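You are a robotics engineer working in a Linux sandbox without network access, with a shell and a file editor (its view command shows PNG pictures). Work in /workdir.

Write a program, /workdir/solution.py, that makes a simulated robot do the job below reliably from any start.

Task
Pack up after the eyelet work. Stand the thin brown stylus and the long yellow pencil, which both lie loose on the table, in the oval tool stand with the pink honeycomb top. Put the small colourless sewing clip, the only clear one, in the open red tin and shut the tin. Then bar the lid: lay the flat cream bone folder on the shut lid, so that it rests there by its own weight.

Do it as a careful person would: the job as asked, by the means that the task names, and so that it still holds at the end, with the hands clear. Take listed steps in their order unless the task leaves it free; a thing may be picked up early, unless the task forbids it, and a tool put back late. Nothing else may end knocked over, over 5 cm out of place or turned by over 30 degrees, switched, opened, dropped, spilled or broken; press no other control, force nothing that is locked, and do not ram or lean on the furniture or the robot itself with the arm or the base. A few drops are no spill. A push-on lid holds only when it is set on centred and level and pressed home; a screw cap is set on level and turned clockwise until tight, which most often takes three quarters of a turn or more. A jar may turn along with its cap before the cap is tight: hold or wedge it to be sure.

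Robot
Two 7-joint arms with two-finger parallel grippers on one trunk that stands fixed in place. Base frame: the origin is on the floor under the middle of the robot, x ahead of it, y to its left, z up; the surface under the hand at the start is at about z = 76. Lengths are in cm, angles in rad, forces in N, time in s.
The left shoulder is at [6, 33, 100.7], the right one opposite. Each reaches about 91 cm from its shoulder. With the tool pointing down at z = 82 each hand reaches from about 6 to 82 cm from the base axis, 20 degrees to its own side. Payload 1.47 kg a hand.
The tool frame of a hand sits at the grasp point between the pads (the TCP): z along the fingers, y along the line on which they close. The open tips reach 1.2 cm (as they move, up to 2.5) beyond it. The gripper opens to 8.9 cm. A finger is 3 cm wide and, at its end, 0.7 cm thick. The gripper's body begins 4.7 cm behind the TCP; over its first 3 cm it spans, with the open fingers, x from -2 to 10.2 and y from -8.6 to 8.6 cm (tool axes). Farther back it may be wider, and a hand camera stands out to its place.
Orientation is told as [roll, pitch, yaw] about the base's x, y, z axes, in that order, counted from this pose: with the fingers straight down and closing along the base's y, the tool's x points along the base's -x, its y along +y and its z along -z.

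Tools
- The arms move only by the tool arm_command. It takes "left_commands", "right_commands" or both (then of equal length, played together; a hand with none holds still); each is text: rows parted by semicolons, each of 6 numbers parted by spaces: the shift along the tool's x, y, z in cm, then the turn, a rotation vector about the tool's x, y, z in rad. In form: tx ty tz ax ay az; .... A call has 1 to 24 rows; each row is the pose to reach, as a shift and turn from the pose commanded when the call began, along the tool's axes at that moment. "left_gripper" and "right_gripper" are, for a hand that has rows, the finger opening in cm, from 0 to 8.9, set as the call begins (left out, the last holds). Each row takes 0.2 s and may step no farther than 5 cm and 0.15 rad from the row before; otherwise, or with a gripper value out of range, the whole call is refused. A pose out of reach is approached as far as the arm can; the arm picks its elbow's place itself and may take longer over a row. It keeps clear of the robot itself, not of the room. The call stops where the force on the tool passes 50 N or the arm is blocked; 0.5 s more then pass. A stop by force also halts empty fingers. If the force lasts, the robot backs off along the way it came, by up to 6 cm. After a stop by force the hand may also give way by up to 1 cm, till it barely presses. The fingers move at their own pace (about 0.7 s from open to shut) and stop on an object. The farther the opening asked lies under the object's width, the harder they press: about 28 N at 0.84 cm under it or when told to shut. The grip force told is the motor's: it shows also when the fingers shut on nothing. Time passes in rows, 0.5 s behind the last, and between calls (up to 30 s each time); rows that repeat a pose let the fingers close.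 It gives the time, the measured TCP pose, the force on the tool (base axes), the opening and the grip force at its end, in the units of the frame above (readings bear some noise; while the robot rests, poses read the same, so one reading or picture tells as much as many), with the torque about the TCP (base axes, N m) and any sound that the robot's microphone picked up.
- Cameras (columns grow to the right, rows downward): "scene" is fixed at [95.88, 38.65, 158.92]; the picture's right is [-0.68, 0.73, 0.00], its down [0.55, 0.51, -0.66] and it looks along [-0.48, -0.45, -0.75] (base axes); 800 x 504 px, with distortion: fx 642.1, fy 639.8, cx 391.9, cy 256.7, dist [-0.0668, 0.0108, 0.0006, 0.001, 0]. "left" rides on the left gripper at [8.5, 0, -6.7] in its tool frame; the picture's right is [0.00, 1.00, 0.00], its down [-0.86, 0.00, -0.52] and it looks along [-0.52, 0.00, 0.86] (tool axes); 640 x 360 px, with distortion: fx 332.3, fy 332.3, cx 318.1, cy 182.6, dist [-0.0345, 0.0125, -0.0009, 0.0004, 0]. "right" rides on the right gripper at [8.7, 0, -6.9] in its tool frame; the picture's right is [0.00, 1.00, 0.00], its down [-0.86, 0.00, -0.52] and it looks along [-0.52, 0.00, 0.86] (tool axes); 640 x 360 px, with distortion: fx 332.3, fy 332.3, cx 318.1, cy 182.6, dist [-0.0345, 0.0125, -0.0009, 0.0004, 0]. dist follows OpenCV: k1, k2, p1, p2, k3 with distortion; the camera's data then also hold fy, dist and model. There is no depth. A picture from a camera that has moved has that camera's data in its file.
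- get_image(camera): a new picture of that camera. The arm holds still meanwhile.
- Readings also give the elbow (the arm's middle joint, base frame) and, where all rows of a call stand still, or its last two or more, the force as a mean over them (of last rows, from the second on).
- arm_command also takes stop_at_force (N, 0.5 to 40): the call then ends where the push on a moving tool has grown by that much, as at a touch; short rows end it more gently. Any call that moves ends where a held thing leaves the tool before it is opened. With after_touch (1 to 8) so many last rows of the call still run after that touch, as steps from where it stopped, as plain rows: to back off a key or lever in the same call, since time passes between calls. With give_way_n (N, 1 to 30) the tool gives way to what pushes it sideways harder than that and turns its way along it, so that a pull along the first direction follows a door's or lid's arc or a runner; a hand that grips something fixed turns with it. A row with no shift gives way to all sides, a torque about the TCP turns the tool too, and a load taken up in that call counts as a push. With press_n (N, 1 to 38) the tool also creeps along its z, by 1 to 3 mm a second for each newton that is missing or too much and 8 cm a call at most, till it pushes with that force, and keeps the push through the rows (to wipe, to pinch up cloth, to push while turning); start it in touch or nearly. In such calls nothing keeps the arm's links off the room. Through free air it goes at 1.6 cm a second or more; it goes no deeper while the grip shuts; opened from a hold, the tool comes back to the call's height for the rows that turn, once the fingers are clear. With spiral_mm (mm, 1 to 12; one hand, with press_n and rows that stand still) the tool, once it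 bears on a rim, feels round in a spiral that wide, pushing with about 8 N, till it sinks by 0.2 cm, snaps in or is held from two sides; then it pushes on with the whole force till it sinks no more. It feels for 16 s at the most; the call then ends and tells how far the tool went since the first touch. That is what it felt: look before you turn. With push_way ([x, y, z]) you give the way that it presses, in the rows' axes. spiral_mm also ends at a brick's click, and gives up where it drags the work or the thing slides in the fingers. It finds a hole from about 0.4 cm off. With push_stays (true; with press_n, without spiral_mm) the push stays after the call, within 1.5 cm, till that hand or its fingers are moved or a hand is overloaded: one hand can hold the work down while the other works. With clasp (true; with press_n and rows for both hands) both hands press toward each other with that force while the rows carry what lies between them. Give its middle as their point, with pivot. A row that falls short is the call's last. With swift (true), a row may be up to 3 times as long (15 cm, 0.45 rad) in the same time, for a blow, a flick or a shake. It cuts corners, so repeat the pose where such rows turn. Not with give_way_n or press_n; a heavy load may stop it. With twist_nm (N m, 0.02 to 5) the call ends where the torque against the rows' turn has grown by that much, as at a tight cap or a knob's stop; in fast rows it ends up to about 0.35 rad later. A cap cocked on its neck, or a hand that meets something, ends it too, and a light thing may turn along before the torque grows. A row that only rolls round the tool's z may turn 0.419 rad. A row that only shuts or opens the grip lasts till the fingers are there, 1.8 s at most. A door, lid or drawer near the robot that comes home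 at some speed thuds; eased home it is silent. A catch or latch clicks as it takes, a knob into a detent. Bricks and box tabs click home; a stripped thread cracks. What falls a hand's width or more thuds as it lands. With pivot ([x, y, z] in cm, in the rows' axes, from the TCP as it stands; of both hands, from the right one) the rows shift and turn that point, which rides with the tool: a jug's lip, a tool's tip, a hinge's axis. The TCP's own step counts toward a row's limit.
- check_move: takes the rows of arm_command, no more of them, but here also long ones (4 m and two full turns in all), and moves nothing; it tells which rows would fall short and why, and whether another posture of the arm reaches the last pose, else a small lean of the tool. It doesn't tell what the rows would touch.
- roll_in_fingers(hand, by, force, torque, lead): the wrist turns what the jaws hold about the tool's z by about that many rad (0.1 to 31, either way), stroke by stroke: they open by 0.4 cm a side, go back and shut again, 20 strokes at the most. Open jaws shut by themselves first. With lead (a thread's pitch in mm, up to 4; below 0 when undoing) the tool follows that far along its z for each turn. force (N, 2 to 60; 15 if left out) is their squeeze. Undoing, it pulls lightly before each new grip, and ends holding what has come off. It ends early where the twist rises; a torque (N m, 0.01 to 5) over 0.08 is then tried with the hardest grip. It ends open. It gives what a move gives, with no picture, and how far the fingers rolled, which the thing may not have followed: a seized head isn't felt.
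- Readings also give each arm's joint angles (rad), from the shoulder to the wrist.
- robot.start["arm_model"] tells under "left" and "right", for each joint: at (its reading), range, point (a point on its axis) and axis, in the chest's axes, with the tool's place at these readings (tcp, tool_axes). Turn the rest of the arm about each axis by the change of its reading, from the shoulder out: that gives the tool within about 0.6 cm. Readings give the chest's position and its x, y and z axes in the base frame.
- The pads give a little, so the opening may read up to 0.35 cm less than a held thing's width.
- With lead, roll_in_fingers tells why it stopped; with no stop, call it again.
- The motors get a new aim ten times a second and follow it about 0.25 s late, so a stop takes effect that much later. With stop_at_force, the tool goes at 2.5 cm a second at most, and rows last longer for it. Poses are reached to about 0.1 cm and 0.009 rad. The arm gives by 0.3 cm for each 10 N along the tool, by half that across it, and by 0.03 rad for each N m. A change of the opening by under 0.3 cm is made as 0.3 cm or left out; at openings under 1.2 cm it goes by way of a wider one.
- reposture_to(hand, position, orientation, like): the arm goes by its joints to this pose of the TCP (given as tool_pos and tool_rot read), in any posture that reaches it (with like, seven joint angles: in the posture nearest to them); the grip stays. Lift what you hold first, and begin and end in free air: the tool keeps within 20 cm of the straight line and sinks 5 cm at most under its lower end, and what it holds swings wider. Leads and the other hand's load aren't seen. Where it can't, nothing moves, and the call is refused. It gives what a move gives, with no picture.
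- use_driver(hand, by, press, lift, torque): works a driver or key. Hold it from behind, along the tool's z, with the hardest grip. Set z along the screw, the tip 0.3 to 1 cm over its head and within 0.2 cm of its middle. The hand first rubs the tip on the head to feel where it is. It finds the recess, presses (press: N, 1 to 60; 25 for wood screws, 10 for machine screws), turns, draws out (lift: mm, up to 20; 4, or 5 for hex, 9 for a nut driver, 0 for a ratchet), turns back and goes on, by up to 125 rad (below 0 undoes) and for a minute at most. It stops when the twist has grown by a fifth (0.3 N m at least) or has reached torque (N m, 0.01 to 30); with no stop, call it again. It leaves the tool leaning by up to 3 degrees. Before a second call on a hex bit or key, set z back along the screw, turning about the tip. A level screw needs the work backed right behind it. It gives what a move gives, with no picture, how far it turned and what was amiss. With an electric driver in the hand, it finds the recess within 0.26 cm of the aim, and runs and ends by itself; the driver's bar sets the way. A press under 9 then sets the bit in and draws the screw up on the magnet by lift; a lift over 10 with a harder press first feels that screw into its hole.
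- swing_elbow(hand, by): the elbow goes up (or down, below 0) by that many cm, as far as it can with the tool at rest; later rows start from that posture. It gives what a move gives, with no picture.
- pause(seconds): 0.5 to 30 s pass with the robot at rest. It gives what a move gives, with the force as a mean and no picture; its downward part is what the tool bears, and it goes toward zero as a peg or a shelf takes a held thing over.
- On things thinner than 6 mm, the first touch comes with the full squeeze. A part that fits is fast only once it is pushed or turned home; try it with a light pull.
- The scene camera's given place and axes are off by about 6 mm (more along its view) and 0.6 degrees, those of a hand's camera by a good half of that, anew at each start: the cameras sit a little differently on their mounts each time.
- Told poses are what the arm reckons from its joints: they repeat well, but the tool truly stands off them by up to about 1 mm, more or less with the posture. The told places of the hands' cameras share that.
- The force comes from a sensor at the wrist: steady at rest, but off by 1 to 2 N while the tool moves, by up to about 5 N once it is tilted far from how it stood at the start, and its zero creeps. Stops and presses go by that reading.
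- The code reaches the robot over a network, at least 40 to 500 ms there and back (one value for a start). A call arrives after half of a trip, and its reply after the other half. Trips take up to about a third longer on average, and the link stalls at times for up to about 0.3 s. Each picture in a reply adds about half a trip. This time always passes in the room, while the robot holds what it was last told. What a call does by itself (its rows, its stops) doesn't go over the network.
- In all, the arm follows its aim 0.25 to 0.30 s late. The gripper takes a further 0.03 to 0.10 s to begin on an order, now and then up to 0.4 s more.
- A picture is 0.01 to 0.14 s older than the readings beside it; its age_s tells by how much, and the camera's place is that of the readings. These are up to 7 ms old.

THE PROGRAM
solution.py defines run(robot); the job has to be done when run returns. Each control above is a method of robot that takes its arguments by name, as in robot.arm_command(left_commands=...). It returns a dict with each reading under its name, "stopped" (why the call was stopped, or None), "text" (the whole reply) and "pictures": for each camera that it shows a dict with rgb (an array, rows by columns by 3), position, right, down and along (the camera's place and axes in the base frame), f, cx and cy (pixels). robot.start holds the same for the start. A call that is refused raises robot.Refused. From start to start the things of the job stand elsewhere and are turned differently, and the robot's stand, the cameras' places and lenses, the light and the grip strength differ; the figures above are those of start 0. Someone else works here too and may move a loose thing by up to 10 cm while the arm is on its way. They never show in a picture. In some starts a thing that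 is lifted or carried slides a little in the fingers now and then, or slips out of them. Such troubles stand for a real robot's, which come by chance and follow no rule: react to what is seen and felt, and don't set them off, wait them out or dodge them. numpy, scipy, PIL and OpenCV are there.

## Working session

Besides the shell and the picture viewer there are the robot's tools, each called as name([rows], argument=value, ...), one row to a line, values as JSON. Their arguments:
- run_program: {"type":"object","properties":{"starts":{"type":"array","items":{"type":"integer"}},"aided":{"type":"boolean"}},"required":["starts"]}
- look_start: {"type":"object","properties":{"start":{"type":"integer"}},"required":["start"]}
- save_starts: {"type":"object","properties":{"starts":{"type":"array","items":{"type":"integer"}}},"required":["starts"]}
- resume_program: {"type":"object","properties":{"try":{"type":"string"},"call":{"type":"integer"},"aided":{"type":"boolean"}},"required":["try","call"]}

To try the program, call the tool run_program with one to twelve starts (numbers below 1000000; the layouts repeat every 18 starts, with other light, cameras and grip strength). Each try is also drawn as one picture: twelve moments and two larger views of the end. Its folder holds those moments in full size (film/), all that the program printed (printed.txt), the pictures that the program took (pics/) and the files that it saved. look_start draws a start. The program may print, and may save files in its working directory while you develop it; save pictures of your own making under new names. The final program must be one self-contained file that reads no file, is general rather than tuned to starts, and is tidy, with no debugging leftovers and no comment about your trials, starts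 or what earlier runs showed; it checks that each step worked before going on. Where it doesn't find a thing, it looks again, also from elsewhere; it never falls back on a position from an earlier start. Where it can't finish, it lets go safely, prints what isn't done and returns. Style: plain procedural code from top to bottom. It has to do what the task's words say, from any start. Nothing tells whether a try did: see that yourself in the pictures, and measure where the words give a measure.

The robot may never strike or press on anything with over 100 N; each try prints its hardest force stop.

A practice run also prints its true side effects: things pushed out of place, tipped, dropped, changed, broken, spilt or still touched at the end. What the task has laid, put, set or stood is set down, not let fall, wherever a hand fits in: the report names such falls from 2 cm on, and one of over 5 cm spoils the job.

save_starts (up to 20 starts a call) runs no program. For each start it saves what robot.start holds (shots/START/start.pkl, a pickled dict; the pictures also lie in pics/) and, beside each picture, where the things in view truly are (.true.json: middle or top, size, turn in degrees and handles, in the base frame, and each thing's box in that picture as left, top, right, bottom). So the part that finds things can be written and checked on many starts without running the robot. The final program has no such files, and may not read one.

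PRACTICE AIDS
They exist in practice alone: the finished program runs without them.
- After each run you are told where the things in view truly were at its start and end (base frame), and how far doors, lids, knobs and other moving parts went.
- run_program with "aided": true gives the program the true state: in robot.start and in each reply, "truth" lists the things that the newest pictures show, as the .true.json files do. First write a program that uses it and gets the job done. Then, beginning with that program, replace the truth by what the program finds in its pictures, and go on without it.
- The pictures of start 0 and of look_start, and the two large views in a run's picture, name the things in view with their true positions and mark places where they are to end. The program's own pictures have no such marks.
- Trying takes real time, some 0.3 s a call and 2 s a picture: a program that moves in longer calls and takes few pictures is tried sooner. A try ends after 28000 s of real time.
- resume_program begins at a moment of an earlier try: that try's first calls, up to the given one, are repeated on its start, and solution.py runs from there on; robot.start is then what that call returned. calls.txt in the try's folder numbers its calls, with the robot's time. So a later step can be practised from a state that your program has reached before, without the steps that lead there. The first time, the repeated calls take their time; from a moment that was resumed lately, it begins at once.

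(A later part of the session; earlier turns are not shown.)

```bash
cd /workdir; cat src/a_head.py src/b_vision.py
```

```text
"""Pack up after the eyelet work: stylus and pencil into the stand, clip into the tin, lid shut, folder on the lid.

Lengths are in cm and angles in rad. A thing's place is (x, y, yaw) on the table. A hand's pose is
(x, y, z, spin, lean x, lean y): spin is the side on which its camera stands, lean is the way in
which the fingers point, with the angle from the vertical as its length.
"""
from itertools import product
from types import SimpleNamespace

import cv2
import numpy as np
from scipy import ndimage, optimize
from scipy.spatial.transform import Rotation

# The table and the things
TABLE = 76.0
AREA, CELL = np.array([[20.0, -55.0], [95.0, 55.0]]), 0.5     # the part of the room that is searched and mapped
CLUTTER_TOP = TABLE + 5.0
STAND_TOP, STAND_FLOOR = TABLE + 3.4, TABLE + 0.4
HOLES = [(0.4 + 1.8 * k, 0.3) for k in (-2, -1, 0, 1)]        # the whole diamond holes, in the stand's axes
HOLE_WIDTH = 1.05
TIN_RIM, TIN_TOP, HINGE, LID_OPEN = TABLE + 1.0, TABLE + 1.15, 3.7, np.radians(115)
RODS = {"stylus": {"length": 13.0, "cone": 2.27, "width": 0.56, "grip": 8.5},
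        "pencil": {"length": 15.0, "cone": 1.77, "width": 0.72, "grip": 8.8}}
BOXES = {"stylus": [(0, 13.0, 0.56, 0.6)],                    # how far along the thing, length, width, height
         "pencil": [(0, 15.0, 0.72, 0.7)],
         "clip": [(0, 2.7, 1.0, 0.7)],
         "folder": [(0, 14.5, 1.85, 0.8)],
         "stand": [(0, 10.3, 5.3, 3.4)],
         "open tin": [(0, 7.4, 6.5, 1.0), (4.6, 1.6, 6.5, 4.5), (6.2, 1.6, 6.5, 7.9)],
         "shut tin": [(0, 7.4, 6.5, 1.15)]}

# The robot
SIDE = {"left": 1, "right": -1}
SHOULDER = {hand: np.array([6.0, 33.0 * side, 100.7]) for hand, side in SIDE.items()}
CAMERA, VIEW = np.array([8.6, 0.0, -6.8]), np.array([-0.52, 0.0, 0.854])                    # in the tool's axes
FINGER_END, FINGER_HALF, OPEN = 2.52, 1.5, 8.9
FINGER_EDGES = [((1.5, 0.75, -0.5), (1.5, 0.75, 0.8)), ((1.5, 0.6, 0.94), (1.5, 0.3, 0.94)),  # an open finger's outline,
                ((0.9, 0, 0.98), (-0.9, 0, 0.98)), ((-1.42, 0, 0.6), (-1.42, 0, -1.0))]       # with y from its pad
UP = np.array([0, 0, 1.0, 0, 0, 0])
SLANT, GAP = np.pi / 4, 1.4
SEARCH = [np.array(spot) for spot in ((46.0, 20.0), (44.0, -16.0), (70.0, -6.0), (68.0, 22.0))]
TRIES = 6

job = SimpleNamespace()


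class Trouble(Exception):
    """A step didn't go as it should; it is begun again from a new look."""



# ---------------------------------------------------------------- geometry

def heading(angle):
    return np.array([np.cos(angle), np.sin(angle)])


def wrap(angle):
    return (angle + np.pi) % (2 * np.pi) - np.pi


def on_thing(place, along, across, z):
    """Points given in a thing's own axes, in the base frame."""
    along, across, z = np.broadcast_arrays(along, across, z)
    c, s = heading(place[2])
    return np.stack([place[0] + along * c - across * s, place[1] + along * s + across * c, z], -1)


def distance(a, b):
    return np.hypot(*(a[:2] - b[:2]))


def in_thing(place, xy):
    d = np.asarray(xy)[..., :2] - place[:2]
    return d @ heading(place[2]), d @ heading(place[2] + np.pi / 2)


def outline(along, across, length, width, corner):
    """Signed distance from a rounded rectangle, negative inside."""
    u, v = np.abs(along) - length / 2 + corner, np.abs(across) - width / 2 + corner
    return np.hypot(np.maximum(u, 0), np.maximum(v, 0)) + np.minimum(np.maximum(u, v), 0) - corner


def grid(half_along, half_across, step):
    n, m = round(half_along / step), round(half_across / step)
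    return np.meshgrid(np.arange(-n, n + 1) * step, np.arange(-m, m + 1) * step, indexing="ij")


def ramp(value, low, high):
    return np.clip((value - low) / (high - low), 0, 1)


def improve(score, start, steps):
    """Climbs from start to the nearest top of score."""
    start = np.array(start, float)
    simplex = np.vstack([start, start + np.diag(steps)])
    best = optimize.minimize(lambda q: -score(q), start, method="Nelder-Mead",
                             options={"initial_simplex": simplex, "xatol": 2e-3, "fatol": 1e-4, "maxfev": 400})
    return best.x, -best.fun


# ---------------------------------------------------------------- pictures

def project(pic, points):
    """Pixels of points in the base frame; what lies far outside the view lands far outside the picture."""
    d = np.asarray(points, float) - pic["position"]
    depth = np.maximum(d @ pic["along"], 0.1)
    x, y = np.clip(d @ pic["right"] / depth, -2, 2), np.clip(d @ pic["down"] / depth, -2, 2)
    k1, k2, p1, p2, k3 = pic["dist"]
    r = x * x + y * y
    gain = 1 + r * (k1 + r * (k2 + r * k3))
    return np.stack([pic["cx"] + pic["f"] * (x * gain + 2 * p1 * x * y + p2 * (r + 2 * x * x)),
                     pic["cy"] + pic["fy"] * (y * gain + p1 * (r + 2 * y * y) + 2 * p2 * x * y)], -1)


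def at_height(pic, pixel, z):
    """The point at height z that a pixel shows."""
    matrix = np.array([[pic["f"], 0, pic["cx"]], [0, pic["fy"], pic["cy"]], [0, 0, 1]])
    x, y = cv2.undistortPoints(np.array([[pixel]], float), matrix, np.array(pic["dist"], float)).ravel()
    ray = x * pic["right"] + y * pic["down"] + pic["along"]
    return pic["position"] + ray * (z - pic["position"][2]) / ray[2]


def sample(image, pixels):
    return ndimage.map_coordinates(image, [pixels[..., 1], pixels[..., 0]], output=np.float32, order=1)


def log_colours(rgb):
    return np.log(cv2.GaussianBlur(rgb.astype(np.float32), (0, 0), 0.6) + 4)


def prepare(raw, table_colour, offset, tcp, axes, opening):
    """A hand's picture with its camera put right, its colours told against the table's, and its fingers masked."""
    pic = dict(raw, position=raw["position"] + axes @ offset)
    r, g, b = np.moveaxis(log_colours(raw["rgb"]) - table_colour, -1, 0)
    pic.update(light=g, blue=b, red=r - g, yellow=g - b)
    seen = np.ones(g.shape, np.uint8)
    end = np.interp(opening, [3, 5, OPEN], [FINGER_END, 2.3, 1.25]) + 0.2
    for side in (-1, 1):
        corners = [(x, side * (opening / 2 + y), z) for x in (-1.7, 1.7)
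                   for y, z in ((-0.1, end), (1.0, end), (-0.1, end - 5.5), (3.0, end - 5.5))]
        cv2.fillConvexPoly(seen, cv2.convexHull(project(pic, tcp + np.array(corners) @ axes.T).astype(np.int32)), 0)
    pic["seen"] = seen.astype(np.float32)
    return pic


def without(pic, points):
    """The picture with the part that these points of the room span left out."""
    hull = cv2.convexHull(project(pic, points).astype(np.int32))
    return dict(pic, seen=cv2.fillConvexPoly(pic["seen"].copy(), hull, 0))


def camera_offset(shots):
    """How far a hand's camera sits off its told place, from the outline of the open fingers.

    The fingers are dark and stay put, so the brightest of several pictures shows them best.
    """
    raw, tcp, axes, opening = shots[-1]
    bright = np.max([log_colours(shot[0]["rgb"]).mean(2) for shot in shots], 0)
    t = np.linspace(0, 1, 10)[:, None]
    lines = [(np.array(a) + t * np.subtract(b, a) + [0, opening / 2, 0]) * [1, side, 1] for side in (-1, 1) for a, b in FINGER_EDGES]
    points = tcp + np.array(lines) @ axes.T
    way = np.diff(project(raw, points[:, [0, -1]]), axis=1)
    out = way[..., ::-1] * [1, -1] / np.linalg.norm(way, axis=-1, keepdims=True) * np.repeat([1, -1], len(FINGER_EDGES))[:, None, None]

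    def contrast(offset, reach):
        pixels = project(raw, points - axes @ offset)
        return np.tanh((sample(bright, pixels + reach * out) - sample(bright, pixels - reach * out)) / 0.7).mean()

    offset = max(np.stack(np.meshgrid(*[np.arange(-0.9, 1, 0.3)] * 3), -1).reshape(-1, 3), key=lambda o: contrast(o, 6))
    for reach in (6, 3, 1):
        offset, _ = improve(lambda o: contrast(o, reach), offset, [0.03 * reach] * 3)
    return offset


def top_view(pic, z, step, around=None, radius=None):
    """The picture laid out on the level plane at height z: rows run along x, columns along y."""
    low, high = AREA if around is None else (around[:2] - radius, around[:2] + radius)
    x, y = np.meshgrid(np.arange(low[0], high[0], step), np.arange(low[1], high[1], step), indexing="ij")
    pixels = project(pic, np.stack([x, y, np.full_like(x, z)], -1))
    view = {key: sample(pic[key], pixels) for key in ("light", "red", "yellow", "seen")}
    view.update(low=low, step=step, seen=view["seen"] > 0.99)
    return view


def in_view(view, values, points):
    return sample(values, (points[..., 1::-1] - view["low"][::-1]) / view["step"])


def narrow(view, values, width):
    """By how much the values stand out as something narrower than width."""
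    size = int(width / view["step"]) // 2 * 2 + 1
    disc = cv2.getStructuringElement(cv2.MORPH_ELLIPSE, (size, size))
    values = cv2.GaussianBlur(values, (0, 0), 0.6)
    return values - cv2.morphologyEx(np.where(view["seen"], values, np.float32(9)), cv2.MORPH_OPEN, disc)


def bare_table(pic):
    """The cells of the map that the picture shows as bare table."""
    view = top_view(pic, TABLE, CELL / 2)
    light, red, yellow = (cv2.GaussianBlur(view[key], (0, 0), 0.8) for key in ("light", "red", "yellow"))
    even = ndimage.maximum_filter(light, 5) - ndimage.minimum_filter(light, 5) < 0.16
    plain = even & view["seen"] & (np.abs(light) < 0.45) & (np.abs(red) < 0.12) & (np.abs(yellow) < 0.16)
    return ndimage.binary_opening(ndimage.binary_closing(plain), iterations=3)[::2, ::2]


# ---------------------------------------------------------------- what the things look like
# Each look is a list of (clue, zone, weight): the mean of a clue (0 to 1) over a zone in the thing's axes.

def rod_zones(clue, name):
    body, width = RODS[name]["length"] - RODS[name]["cone"], RODS[name]["width"]
    return [(clue, lambda a, b: outline(a, b, body, width, 0.1) < -0.05, 1),
            (clue, lambda a, b: np.abs(outline(a, b, body, width, 0.1) - 0.55) < 0.25, -1)]


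def pencil_look(v):
    return rod_zones(ramp(narrow(v, v["yellow"], 1.8), 0.1, 0.5) * ramp(v["yellow"], 0.35, 0.6), "pencil")


def stylus_look(v):
    brown = ramp(narrow(v, v["red"] + v["yellow"], 1.5), 0.06, 0.24) * ramp(v["light"], 0.15, -0.1)
    return rod_zones(brown * ramp(v["red"], 0.6, 0.45) * ramp(v["yellow"], 0.4, 0.25) * ramp(v["yellow"], -0.08, 0.02), "stylus")


def clip_look(v):
    pale = ramp(narrow(v, v["light"], 2.2), 0.1, 0.35)
    clear = pale * ramp(np.abs(v["red"] + 0.09), 0.2, 0.11) * ramp(np.abs(v["yellow"] + 0.03), 0.16, 0.09)
    return [(clear, lambda a, b: outline(a, b, 2.7, 1.0, 0.1) < 0, 1),
            (pale, lambda a, b: np.abs(outline(a, b, 2.7, 1.0, 0.1) - 0.45) < 0.3, -1.5),
            (ramp(np.abs(v["light"]), 0.4, 0.7), lambda a, b: np.abs(outline(a, b, 2.7, 1.0, 0.1) - 0.9) < 0.6, -0.6)]


def folder_edge(along, across):
    """Signed distance from the folder's outline; its pointed end lies towards +along."""
    half = 0.9 * np.sqrt(np.clip(1 - (np.maximum(along - 4.6, 0) / 2.75) ** 2, 0, 1))
    return np.maximum(outline(along, across, 14.5, 1.8, 0.6), np.abs(across) - half)


def folder_look(v):
    bright = ramp(v["light"], 0.25, 0.55)
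    cream = bright * ramp(v["yellow"], -0.08, -0.02) * ramp(v["yellow"], 0.3, 0.22) * ramp(v["red"], 0.1, 0.02)
    return [(cream, lambda a, b: folder_edge(a, b) < -0.05, 1),
            (bright, lambda a, b: np.abs(folder_edge(a, b) - 0.35) < 0.25, -1)]


def tin_edge(along, across):
    """Signed distance from the tin's rim; its hinge lies towards +along."""
    return outline(along, across, 7.25, 6.35, 0.8)


def open_tin_look(v):
    pale = ramp(v["light"], -0.15, 0.45) * ramp(v["red"], 0.25, 0.05)
    red = ramp(v["red"], 0.4, 0.7)
    return [(pale, lambda a, b: tin_edge(a, b) < -0.3, 0.7),
            (pale, lambda a, b: np.abs(tin_edge(a, b) - 0.6) < 0.35, -0.7),
            (red, lambda a, b: (np.abs(a - 4.4) < 0.5) & (np.abs(b) < 2.3), 0.6),
            (red, lambda a, b: tin_edge(a, b) < -0.3, -1),
            (red, lambda a, b: (np.abs(tin_edge(a, b) - 1.0) < 0.4) & (a < 2), -0.6)]


def shut_tin_look(v):
    red = ramp(v["red"], 0.25, 0.45)
    return [(red, lambda a, b: np.abs(tin_edge(a, b) + 0.15) < 0.22, 1),
            (red, lambda a, b: np.abs(tin_edge(a, b) + 0.9) < 0.3, -0.7),
            (red, lambda a, b: np.abs(tin_edge(a, b) - 0.6) < 0.3, -0.7)]


def stand_edge(along, across):
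    return outline(along, across, 10.3, 5.3, 2.65)


def stand_look(v):
    rosy = ramp(v["red"], 0.08, 0.2)
    pink = rosy * ramp(v["light"], -0.1, 0.2)
    return [(pink, lambda a, b: np.abs(stand_edge(a, b) + 0.33) < 0.25, 1),
            (ramp(v["light"], 0.2, -0.3) * rosy, lambda a, b: stand_edge(a, b) < -0.8, 0.5),
            (pink, lambda a, b: stand_edge(a, b) < -0.8, -0.5),
            (rosy, lambda a, b: np.abs(stand_edge(a, b) - 0.6) < 0.3, -0.7)]


# name: look, height of what is seen, half size, angles to try, least score in a close look, distance for that
LOOKS = {"stylus": (stylus_look, TABLE + 0.3, 6.5, np.arange(0, 180, 3), 0.55, 22),
         "pencil": (pencil_look, TABLE + 0.35, 7.7, np.arange(0, 180, 3), 0.55, 23),
         "clip": (clip_look, TABLE + 0.55, 3.0, np.arange(0, 180, 12), 0.72, 20),
         "folder": (folder_look, TABLE + 0.7, 8.0, np.arange(0, 360, 5), 0.55, 27),
         "open tin": (open_tin_look, TABLE + 0.6, 6.2, np.arange(0, 360, 8), 0.8, 24),
         "shut tin": (shut_tin_look, TIN_TOP, 5.8, np.arange(0, 180, 6), 0.4, 24),
         "stand": (stand_look, STAND_TOP, 6.3, np.arange(0, 180, 6), 0.7, 24)}


def match(pic, name, around, radius, z=None):
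    """The place within radius of around at which the picture looks most like the thing, and the score of that."""
    look, height, half, angles = LOOKS[name][:4]
    z = height if z is None else z
    view = top_view(pic, z, 0.15 if BOXES[name][0][2] < 1.5 else 0.25, around, radius + half)
    parts = [(np.float32(clue * view["seen"]), zone, weight) for clue, zone, weight in look(view)]
    x, y = grid(half, half, view["step"])
    rim = len(x) // 2
    best, place = -9, None
    for yaw in np.radians(angles):
        a, b = in_thing(np.array([0, 0, yaw]), np.stack([x, y], -1))
        total = sum(cv2.filter2D(clue, -1, np.float32(zone(a, b) * weight / zone(a, b).sum())) for clue, zone, weight in parts)
        _, top, _, (column, row) = cv2.minMaxLoc(total[rim:-rim, rim:-rim])
        if top > best:
            best, place = top, np.append(view["low"] + (np.array([row, column]) + rim) * view["step"], yaw)

    view = top_view(pic, z, 0.06, place, half + 2.5)
    a, b = grid(half, half, 0.09)
    parts = [(cv2.GaussianBlur(np.float32(clue * view["seen"]), (0, 0), 1), a[zone(a, b)], b[zone(a, b)], weight)
             for clue, zone, weight in look(view)]
    return improve(lambda q: sum(weight * in_view(view, clue, on_thing(q, a, b, 0)).mean() for clue, a, b, weight in parts),
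                   place, [0.15, 0.15, 0.04])


def rod_point(pic, name, body):
    """From the place of a rod's body: the rod's middle with the yaw towards its point, or None if the ends look alike."""
    length, cone = RODS[name]["length"], RODS[name]["cone"]
    along, across = np.meshgrid((length - cone) / 2 + np.linspace(0.45, cone - 0.1, 14), [-0.7, 0.7, -0.1, 0, 0.1])
    marks = []
    for side in (1, -1):
        pixels = project(pic, on_thing(body, side * along, across, LOOKS[name][1]))
        beside, middle = np.split(sample(pic["light"], pixels), [2])
        stands_out = np.maximum(middle.max(0) - beside.max(0), beside.min(0) - middle.min(0))
        marks.append(np.mean(np.clip(stands_out, 0, 0.4) * sample(pic["seen"], pixels).min(0)))
    yaw = body[2] + np.pi * (marks[1] > marks[0])
    return np.append(body[:2] + heading(yaw) * cone / 2, wrap(yaw)) if abs(marks[0] - marks[1]) > 0.08 else None


def lattice(along, across):
    """Brightness of the stand's top: a solid rim round a lattice of overlapping rings."""
    u, v = (along - HOLES[0][0] + 0.9) % 1.8 - 0.9, (across - HOLES[0][1] + 0.9) % 1.8 - 0.9
    rib = np.min([np.abs(np.hypot(u - i, v - j) - 1.275) for i, j in ((1.8, 0), (-1.8, 0), (0, 1.8), (0, -1.8))], 0)
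    return np.maximum(ramp(rib, 0.15, 0.01), ramp(stand_edge(along, across), -0.72, -0.58))


def fit_lattice(pic, place):
    """The stand's exact place near the given one, by how much the picture shows its top too high, and the fit's score."""
    a, b = grid(5.2, 2.7, 0.07)
    keep = (stand_edge(a, b) < -0.3) & (sample(pic["seen"], project(pic, on_thing(place, a, b, STAND_TOP))) > 0.99)
    if keep.sum() < 2500:
        return place, 0.0, 0.0
    a, b = a[keep], b[keep]
    model = lattice(a, b) - lattice(a, b).mean()
    model /= np.linalg.norm(model)
    image = np.exp(pic["light"])
    sight = (np.append(place[:2], STAND_TOP) - pic["position"]) / (STAND_TOP - pic["position"][2])

    def score(q):
        values = sample(image, project(pic, on_thing(q, a, b, STAND_TOP) + sight * q[3]))
        return values @ model / (np.linalg.norm(values - values.mean()) + 1e-6)

    shifts = np.stack(grid(0.9, 0.9, 0.15), -1).reshape(-1, 2)
    best, fit = improve(score, max((np.r_[place[:2] + d, place[2], 0] for d in shifts), key=score), [0.08, 0.08, 0.02, 0.15])
    return best[:3], best[3], fit


def fit_rim(pic, place):
    """The open tin's exact place, from the thin bright line of its rim."""
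    view = top_view(pic, TIN_RIM, 0.04, place, 6.5)
    line = cv2.GaussianBlur(np.float32(ramp(narrow(view, view["light"], 0.45), 0.03, 0.4) * view["seen"]), (0, 0), 1.5)
    a, b = grid(4, 3.5, 0.04)
    keep = (np.abs(tin_edge(a, b)) < 0.03) & (a < 3.2)

    def score(q):
        return in_view(view, line, on_thing(q, a[keep], b[keep], 0)).mean()

    shifts = np.stack(grid(0.6, 0.6, 0.1), -1).reshape(-1, 2)
    return improve(score, max((place + [dx, dy, turn] for dx, dy in shifts for turn in (-0.06, 0, 0.06)), key=score), [0.05, 0.05, 0.02])


def recognise(pic, name, around, radius, z=None):
    """The thing's exact place, or None if the picture doesn't show it within radius of around."""
    place, score = match(pic, name, around, radius, z)
    if score < LOOKS[name][4]:
        return None
    if name in RODS:
        return rod_point(pic, name, place)
    if name == "stand":
        place, _, fit = max((fit_lattice(pic, place + [0, 0, turn]) for turn in (0, np.pi)), key=lambda f: f[2])
        return place if fit > 0.55 else None
    if name == "open tin":
        exact, fit = fit_rim(pic, place)
        return exact if fit > 0.25 else place
    return place


def held_rod_end(pic, name, tip, way):
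    """The pixel at which the body of a held rod ends, sought along the line on which the rod is thought to lie."""
    points = tip + (np.arange(-2.6, 1.8, 0.02)[:, None] - RODS[name]["cone"]) * way
    profile = np.mean([sample(pic["blue"], project(pic, points + across * pic["right"])) for across in (-0.08, 0, 0.08)], 0)
    steps = ndimage.correlate1d(profile, np.r_[np.full(15, -1 / 15), 0, np.full(15, 1 / 15)], mode="nearest")
    first = np.argmax(steps > max(0.12, 0.35 * steps.max()))
    end = first + np.argmax(steps[first:first + 20])
    return project(pic, points[end]) if steps[end] > 0.12 else None


def standing_rod(pics, name, stand):
    """The foot and the top of the line out of the stand on which all the pictures show the rod, and the score of that."""
    a, b = grid(4.5, 2.0, 0.4)
    feet = on_thing(stand, a, b, STAND_TOP)[stand_edge(a, b) < -0.6]
    x, y = grid(0.36, 0.36, 0.02)
    ways = np.stack([x, y, np.ones_like(x)], -1).reshape(-1, 3)
    rise = RODS[name]["length"] - (STAND_TOP - STAND_FLOOR)
    clues = [cv2.GaussianBlur(np.float32(LOOKS[name][0](dict(pic, step=0.085, seen=pic["seen"] > 0))[0][0]), (0, 0), 1) for pic in pics]

    def scores(foot):
        points = foot + np.linspace(2, rise - 0.8, 10)[:, None, None] * ways
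        return np.min([sample(clue, project(pic, points)).mean(0) for pic, clue in zip(pics, clues)], 0)

    table = np.array([scores(foot) for foot in feet])
    foot, way = np.unravel_index(table.argmax(), table.shape)
    return feet[foot], feet[foot] + rise * ways[way], table.max()


def tin_floor(pic, tin):
    """The tin and its surroundings laid out in its own axes: these axes, the brightness, and what eyelets cover."""
    a, b = grid(6.0, 5.6, 0.08)
    pixels = project(pic, on_thing(tin, a, b, TABLE + 0.45))
    copper, inside = sample(pic["red"] + pic["yellow"], pixels), tin_edge(a, b) < -0.4
    eyelets = ndimage.binary_opening(inside & (copper > np.median(copper[inside]) + 0.22), iterations=2)
    return a, b, sample(pic["light"], pixels), ndimage.binary_fill_holes(ndimage.binary_closing(eyelets, iterations=2))


def clip_shapes():
    """For each yaw to try, the signed distance from the outline of a clip that lies so."""
    points = np.stack(grid(2.0, 2.0, 0.08), -1)
    return [(yaw, outline(*in_thing(np.array([0, 0, yaw]), points), 2.7, 1.0, 0.1)) for yaw in np.arange(0, np.pi, np.pi / 24)]


def free_spot(pic, tin):
    """The place in the tin's own axes at which the clip has the most room between the eyelets and the walls."""
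    a, b, _, eyelets = tin_floor(pic, tin)
    room = ndimage.distance_transform_edt(~eyelets & (tin_edge(a, b) < -0.15), 0.08)
    best = []
    for yaw, shape in clip_shapes():
        least = cv2.erode(room, np.uint8(shape < 0), borderValue=0)
        k = np.argmax(cv2.GaussianBlur(least, (0, 0), 2))
        best.append((least.flat[k], a.flat[k], b.flat[k], yaw))
    return np.array(max(best)[1:])


def clip_at_tin(pic, tin):
    """The place in the tin's own axes at which the clip's outline shows, and whether it lies free on the floor; or None."""
    a, b, light, eyelets = tin_floor(pic, tin)
    edges = np.float32(ramp(ndimage.gaussian_gradient_magnitude(light, 1), 0.02, 0.05))
    walls = np.maximum(ndimage.grey_opening(edges, (45, 1)), ndimage.grey_opening(edges, (1, 45)))
    edges = (edges - walls) * ((np.abs(tin_edge(a, b)) > 0.55) & (a < 3.3) & ~ndimage.binary_dilation(eyelets, iterations=3))
    best = []
    for yaw, shape in clip_shapes():
        line, round_it = np.abs(shape) < 0.09, np.abs(shape - 0.45) < 0.15
        score = cv2.filter2D(edges, -1, np.float32(line / line.sum() - round_it / round_it.sum())) * (tin_edge(a, b) < 0.8)
        best.append((score.max(), a.flat[score.argmax()], b.flat[score.argmax()], yaw))
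    score, *spot = max(best)
    covered = outline(*in_thing(np.array(spot), np.stack([a, b], -1)), 2.7, 1.0, 0.1) < -0.2
    return (np.array(spot), not np.any(covered & (eyelets | (tin_edge(a, b) > -0.1)))) if score > 0.33 else None
```

```bash
cd /workdir; cat src/c_motion.py
```

```text
# ---------------------------------------------------------------- poses and room

def bearing(hand, point):
    return np.arctan2(point[1] - SHOULDER[hand][1], point[0] - SHOULDER[hand][0])


def nearer_hand(point):
    return "left" if point[1] > 0 else "right"


def hand_axes(pose):
    c, s = heading(pose[3])
    return Rotation.from_rotvec([pose[5], -pose[4], 0]).as_matrix() @ np.array([[c, s, 0], [s, -c, 0], [0, 0, -1]])


def pose_of(hand):
    """The hand's measured pose; the joints tell how far the wrist is wound."""
    tcp, joints = job.now[hand + "_tool_pos"], job.now[hand + "_joint angles"]
    axes = Rotation.from_euler("xyz", job.now[hand + "_tool_rot"]).as_matrix() * [-1, 1, -1]
    lean = axes[:2, 2] / np.sinc(np.arccos(min(-axes[2, 2], 1)) / np.pi)
    x = Rotation.from_rotvec([-lean[1], lean[0], 0]).apply(axes[:, 0])
    wound = bearing(hand, tcp) + SIDE[hand] * (joints[4] + joints[6])
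    return np.r_[tcp, wound + wrap(np.arctan2(x[1], x[0]) - wound), lean]


def in_base(pose, points):
    return pose[:3] + np.asarray(points) @ hand_axes(pose).T


def in_tool(pose, points):
    return (points - pose[:3]) @ hand_axes(pose)


def pose_with(point, carried, turn):
    """The pose with this spin and lean that brings a point carried by the tool to a point of the room."""
    return np.r_[point - in_base(np.r_[0, 0, 0, turn], carried), turn]


def pinch_pose(hand, place, grip, floor):
    """The pose in which the fingers stand on the floor astride a thing; grip is (how far along it, turn, tilt)."""
    along, turn, tilt = grip
    spot = on_thing(place, along, 0, floor)
    spin = bearing(hand, spot) + wrap(place[2] + turn - bearing(hand, spot))
    return pose_with(spot, [-FINGER_HALF * np.sign(tilt), 0, FINGER_END], np.r_[spin, tilt * heading(spin)])


def strain(hand, pose):
    """By how many cm a pose lies outside what the arm does with ease."""
    fingers = hand_axes(pose)[:, 2]
    wrist = pose[:3] - 24.7 * fingers - SHOULDER[hand]
    reach = np.hypot(wrist @ fingers, np.linalg.norm(np.cross(wrist, fingers)) - 7.6)
    return np.maximum([reach - 62, 22 - reach, 18 - wrist[0], 20 * (abs(pose[3] - bearing(hand, pose)) - 2.6)], 0).sum()


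def hand_points(opening):
    """Points over the fingers, the gripper's body with its camera, and the wrist, in the tool's axes."""
    half = opening / 2
    slices = [(FINGER_END, -1.5, 1.5, half + 0.7), (0.8, -1.5, 1.5, half + 1.4), (-1.0, -1.5, 1.5, half + 2.2),
              (-3.0, -1.5, 1.5, half + 3.2), (-4.0, -2, 10.2, half + 4.2), (-8, -4.5, 11, 7), (-14, -6, 7, 6), (-22, -7, 7, 7)]
    return np.array([(x, y, z) for z, back, front, side in slices
                     for x in np.linspace(back, front, int((front - back) / 1.4) + 2)
                     for y in np.linspace(-side, side, int(side / 0.7) + 2)])


def cells(points):
    index = np.clip(np.round((points[..., :2] - AREA[0]) / CELL).astype(int), 0, np.array(job.bare.shape) - 1)
    return index[..., 0], index[..., 1]


def note_bare(bare):
    """Adds to the map of bare table; the rest is clutter, but for what lies before the table's front edge."""
    job.bare |= bare
    before_edge = ~np.maximum.accumulate(job.bare, 0) & job.bare.any(0)
    job.from_clutter = ndimage.distance_transform_edt(job.bare | before_edge, CELL)


def top_at(points, margin, clutter=True, but=None):
    """The height of whatever may be within margin of these points."""
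    top = np.where(clutter & (job.from_clutter[cells(points)] < margin), CLUTTER_TOP, TABLE)
    for name, place in job.places.items():
        a, b = in_thing(place, points)
        for along, length, width, height in BOXES[name] * (name != but):
            top = np.maximum(top, TABLE + height * (outline(a - along, b, length, width, 0) < margin))
    for foot, end in job.standing.values():
        for point in np.linspace(foot, end, 6):
            top = np.maximum(top, (point[2] + 1.5) * (np.linalg.norm(points[..., :2] - point[:2], axis=-1) < margin + 0.6))
    return top


def lack(pose, points, margin, **what):
    """By how much the hand would have to rise for these points of it to clear everything."""
    points = in_base(pose, points)
    return (top_at(points, margin, **what) - points[:, 2]).max()


# ---------------------------------------------------------------- moving

def command(hand, rows, opening=None, guard=None):
    """Plays the rows. True if they ended at a touch that was guarded for."""
    order = {hand + "_commands": "; ".join(" ".join(f"{value:.4f}" for value in row) for row in rows),
             hand + "_gripper": opening, "stop_at_force": guard}
    try:
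        reply = job.robot.arm_command(**{key: value for key, value in order.items() if value is not None})
    except job.robot.Refused as refusal:
        raise Trouble(f"a move was refused: {refusal}")
    job.now.update(reply)
    stopped = reply["stopped"] or ""
    if job.load and ("left the tool" in stopped or reply[hand + "_width"] < 0.3):
        name, job.load = job.load.name, None
        job.places[name] = np.append(pose_of(hand)[:2], 0)
        raise Trouble(f"the {name} slipped out of the fingers")
    if stopped and guard is None:
        raise Trouble(stopped)
    return bool(stopped)


def set_opening(hand, opening):
    command(hand, [np.zeros(6)], opening)


def move(hand, *goals, opening=None, guard=None, step=3.0):
    """Takes the hand straight through the goals. True if a guarded move ended at a touch."""
    path = [pose_of(hand)]
    for goal in goals:
        change = goal - path[-1]
        count = int(max(np.linalg.norm(change[:3]) / step, (abs(change[3]) + np.linalg.norm(change[4:])) / 0.12)) + 1
        path += list(np.linspace(path[-1], goal, count + 1)[1:])
    for first in range(1, len(path), 22):
        here, poses = pose_of(hand), path[first:first + 22]
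        turns = Rotation.from_matrix([hand_axes(here).T @ hand_axes(pose) for pose in poses]).as_rotvec()
        if command(hand, np.hstack([in_tool(here, np.array(poses)[:, :3]), turns]), opening, guard):
            return True
        short = np.abs(pose_of(hand) - poses[-1])
        if short[:3].max() > 1.2 or short[3:].max() > 0.12:
            raise Trouble(f"the {hand} arm fell short")
    return False


def travel(hand, goal, opening=None):
    """Takes the hand to the goal over or round what is in the way; a load is kept low. The other hand makes room first."""
    if job.busy not in (None, hand):
        park(job.busy)
    job.busy = hand
    start = pose_of(hand)
    points = hand_points(max(job.now[hand + "_width"], opening or 0))
    if job.load:
        points = np.vstack([points, job.load.points])
    aside = np.r_[heading(np.arctan2(goal[0] - start[0], start[1] - goal[1])), 0, 0, 0, 0]
    routes = []
    for detour in (0, -5, 5, -9, 9) if job.load else (0,):
        via = (start + goal) / 2 + detour * aside
        poses = np.vstack([np.linspace(start, via, 14), np.linspace(via, goal, 14)])
        height = max(pose[2] + lack(pose, points, 1.5 if job.load else 8) for pose in poses) + (1.5 if job.load else 2.5)
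        routes.append((height + 0.15 * abs(detour) + strain(hand, via), height, via))
    _, height, via = min(routes, key=lambda route: route[0])
    start_high, via_high, goal_high = (pose + UP * max(height - pose[2], 0) for pose in (start, via, goal))
    if start_high[2] > start[2]:
        move(hand, start_high, step=1.5 if job.load else 3.0)
    move(hand, via_high, goal_high, opening=opening, step=2.5 if job.load else 3.5)
    if goal_high[2] > goal[2] and move(hand, goal, guard=6):
        raise Trouble("the hand met something on its way down")


def park(hand):
    travel(hand, np.array([35, 38 * SIDE[hand], 100, 0, 0, 0.0]), OPEN)
    job.busy = None


def lower(hand, pose, beyond, guard):
    """Lowers the hand to the pose and beyond, until it touches; how far above the pose that is."""
    if pose_of(hand)[2] < pose[2] + 1.5 or not move(hand, pose + UP, guard=guard + 2):
        move(hand, pose - UP * beyond, guard=guard, step=0.25)
    return pose_of(hand)[2] - pose[2]


def pinch(hand, name, pose):
    """Sets the fingers down astride a thing, shuts them on it and lifts it a little."""
    place, (_, length, width, _) = job.places[name], BOXES[name][0]
    travel(hand, pose + UP * 4, width + GAP)
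    if lower(hand, pose, 0.7, 2) > 0.5:
        raise Trouble(f"a finger met something above the {name}")
    set_opening(hand, 0)
    if abs(job.now[hand + "_width"] - width) > 0.45:
        set_opening(hand, width + GAP)
        raise Trouble(f"the fingers didn't get the {name}")
    here = pose_of(hand)
    points = on_thing(place, np.linspace(-length / 2, length / 2, 12), 0, TABLE + here[2] - pose[2])
    job.load = SimpleNamespace(name=name, place=job.places.pop(name), pose=here, points=in_tool(here, points) * [1, 0, 1])
    move(hand, here + UP * 1.5, step=0.5)


def let_go(hand, place=None, gap=GAP):
    load, job.load = job.load, None
    if place is not None:
        job.places[load.name] = place
    set_opening(hand, job.now[hand + "_width"] + gap)


def put_back():
    """Sets down what the hand still holds: where it was taken from or, failing that, right below."""
    hand, load = job.busy, job.load
    for pose in (load.pose, np.r_[pose_of(hand)[:2], load.pose[2], pose_of(hand)[3:]]) if load else ():
        try:
            if pose is load.pose:
                travel(hand, pose + UP * 3)
            lower(hand, pose, 0.5, 3)
            let_go(hand, load.place + np.append(pose[:2] - load.pose[:2], 0))
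        except Trouble as trouble:
            print(f"While putting the {load.name} back: {trouble}")
        if not job.load:
            return


def plan(name, grips, floor, targets, target_floor):
    """The hand, grip and target with which a thing is taken and set down with the least strain and crowding."""
    points = hand_points(BOXES[name][0][2] + GAP)

    def cost(hand, pose):
        crowding = sum(max(lack(pose, points, margin, clutter=False, but=name) - 0.05, 0) for margin in (0.2, 1.2))
        return (3 * strain(hand, pose) + strain(hand, pose + UP * 15) + 3 * crowding
                + 0.03 * distance(pose, SHOULDER[hand]) + 0.3 * abs(pose[3] - bearing(hand, pose)))

    takes, options = [], []
    for hand, (along, extra), turn, tilt in product(SIDE, grips, (0, np.pi), (0, 0.15, 0.3, 0.45, 0.6)):
        pose = pinch_pose(hand, job.places[name], (along, turn, tilt), floor)
        takes.append((cost(hand, pose) + extra + 3 * tilt, hand, (along, turn, tilt), pose[3]))
    for (taking, hand, grip, spin), target in product(sorted(takes)[:40], targets):
        pose = pinch_pose(hand, target, grip, target_floor)
        options.append((taking + cost(hand, pose) + 0.4 * abs(pose[3] - spin), hand, grip, target))
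    return min(options, key=lambda option: option[0])[1:]


# ---------------------------------------------------------------- looking

def take_in(hand, raw):
    """Makes a picture ready for use, and learns from it about the camera and the table."""
    pose, opening = pose_of(hand), job.now[hand + "_width"]
    shot = (raw, pose[:3], hand_axes(pose), opening)
    if opening > OPEN - 0.1 and len(job.shots[hand]) < 8:
        job.shots[hand].append(shot)
        job.offset[hand] = camera_offset(job.shots[hand])
    pic = prepare(raw, job.table_colour[hand], job.offset[hand], *shot[1:])
    if not job.load and pic["along"][2] < -0.8:
        note_bare(bare_table(pic))
    return pic


def picture(hand):
    return take_in(hand, job.robot.get_image(camera=hand)["pictures"][hand])


def look(hand, target, nearest, turn=0.0):
    """A picture of a spot of the table, from as near as there is room."""
    way = bearing(hand, target)
    tilt = np.interp(distance(target, SHOULDER[hand]), [28, 55, 80], [0, 0.45, 0.8])
    for far in np.arange(nearest, 46, 2.0):
        pose = pose_with(np.append(target[:2], TABLE), CAMERA + far * VIEW, np.r_[way + turn, tilt * heading(way)])
        if lack(pose, hand_points(OPEN), 2.5) < -1:
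            break
    travel(hand, pose, OPEN)
    return picture(hand)


def sighting(pic, name, around):
    """Where a picture from afar shows something much like the thing, with the score; or None."""
    place, score = match(pic, name, around, 22)
    front_edge = AREA[0, 0] + CELL * np.argmax(job.bare.sum(1) > 20)
    inside = np.all((AREA[0] < place[:2]) & (place[:2] < AREA[1] - 5)) and place[0] > front_edge - 4 * (name in RODS)
    return (score, place) if inside and score > 0.6 * LOOKS[name][4] else None


def guesses(name):
    """Places at which the thing may be: where it was last, then whatever new looks turn up, near there and all round."""
    last = [job.places[name]] if name in job.places else []
    yield from last
    for turn in (0, 0.9):
        for spot in last + sorted(SEARCH, key=lambda spot: distance(spot, last[0]) if last else 0):
            seen = sighting(look(nearer_hand(spot), spot, 36, turn), name, spot)
            if seen:
                yield seen[1]


def find(name, hand=None):
    """The thing's place from a close look, and that picture."""
    for count, guess in enumerate(guesses(name)):
        for _ in range(3):
            easy = hand and distance(guess, SHOULDER[hand]) < 78
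            pic = look(hand if easy else nearer_hand(guess), guess, LOOKS[name][5], (0, -0.8, 0.8)[count % 3])
            if name == "clip":
                pic = without(pic, on_thing(job.places["open tin"], [-4, -4, 4, 4], [-3.5, 3.5, 3.5, -3.5], TIN_RIM))
            place = recognise(pic, name, guess, 11)
            if place is None:
                break
            note_place(name, place)
            if distance(place, guess) < 2.5:
                return place, pic
            guess = place
    raise Trouble(f"the {name} wasn't found")


def note_place(name, place):
    """Remembers a thing's place; what stands in the stand goes with it, and the ground under a thing is no clutter."""
    if name == "stand" and job.standing:
        job.standing = {rod: on_thing(place, *in_thing(job.places[name], ends), ends[:, 2]) for rod, ends in job.standing.items()}
    job.places[name] = place
    a, b = in_thing(place, np.moveaxis(np.indices(job.bare.shape), 0, -1) * CELL + AREA[0])
    for along, length, width, height in BOXES[name] * (name != "folder"):
        note_bare(outline(a - along, b, length, width, 0) < 1.2 + 0.3 * height)


def survey():
    """A first, rough look over the table."""
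    pics = [(look(nearer_hand(spot), spot, 38), spot) for spot in SEARCH[:3]]
    for name in ("stand", "open tin", "stylus", "pencil", "clip", "folder"):
        seen = [found for found in (sighting(pic, name, spot) for pic, spot in pics) if found]
        if seen:
            note_place(name, max(seen, key=lambda found: found[0])[1])
```

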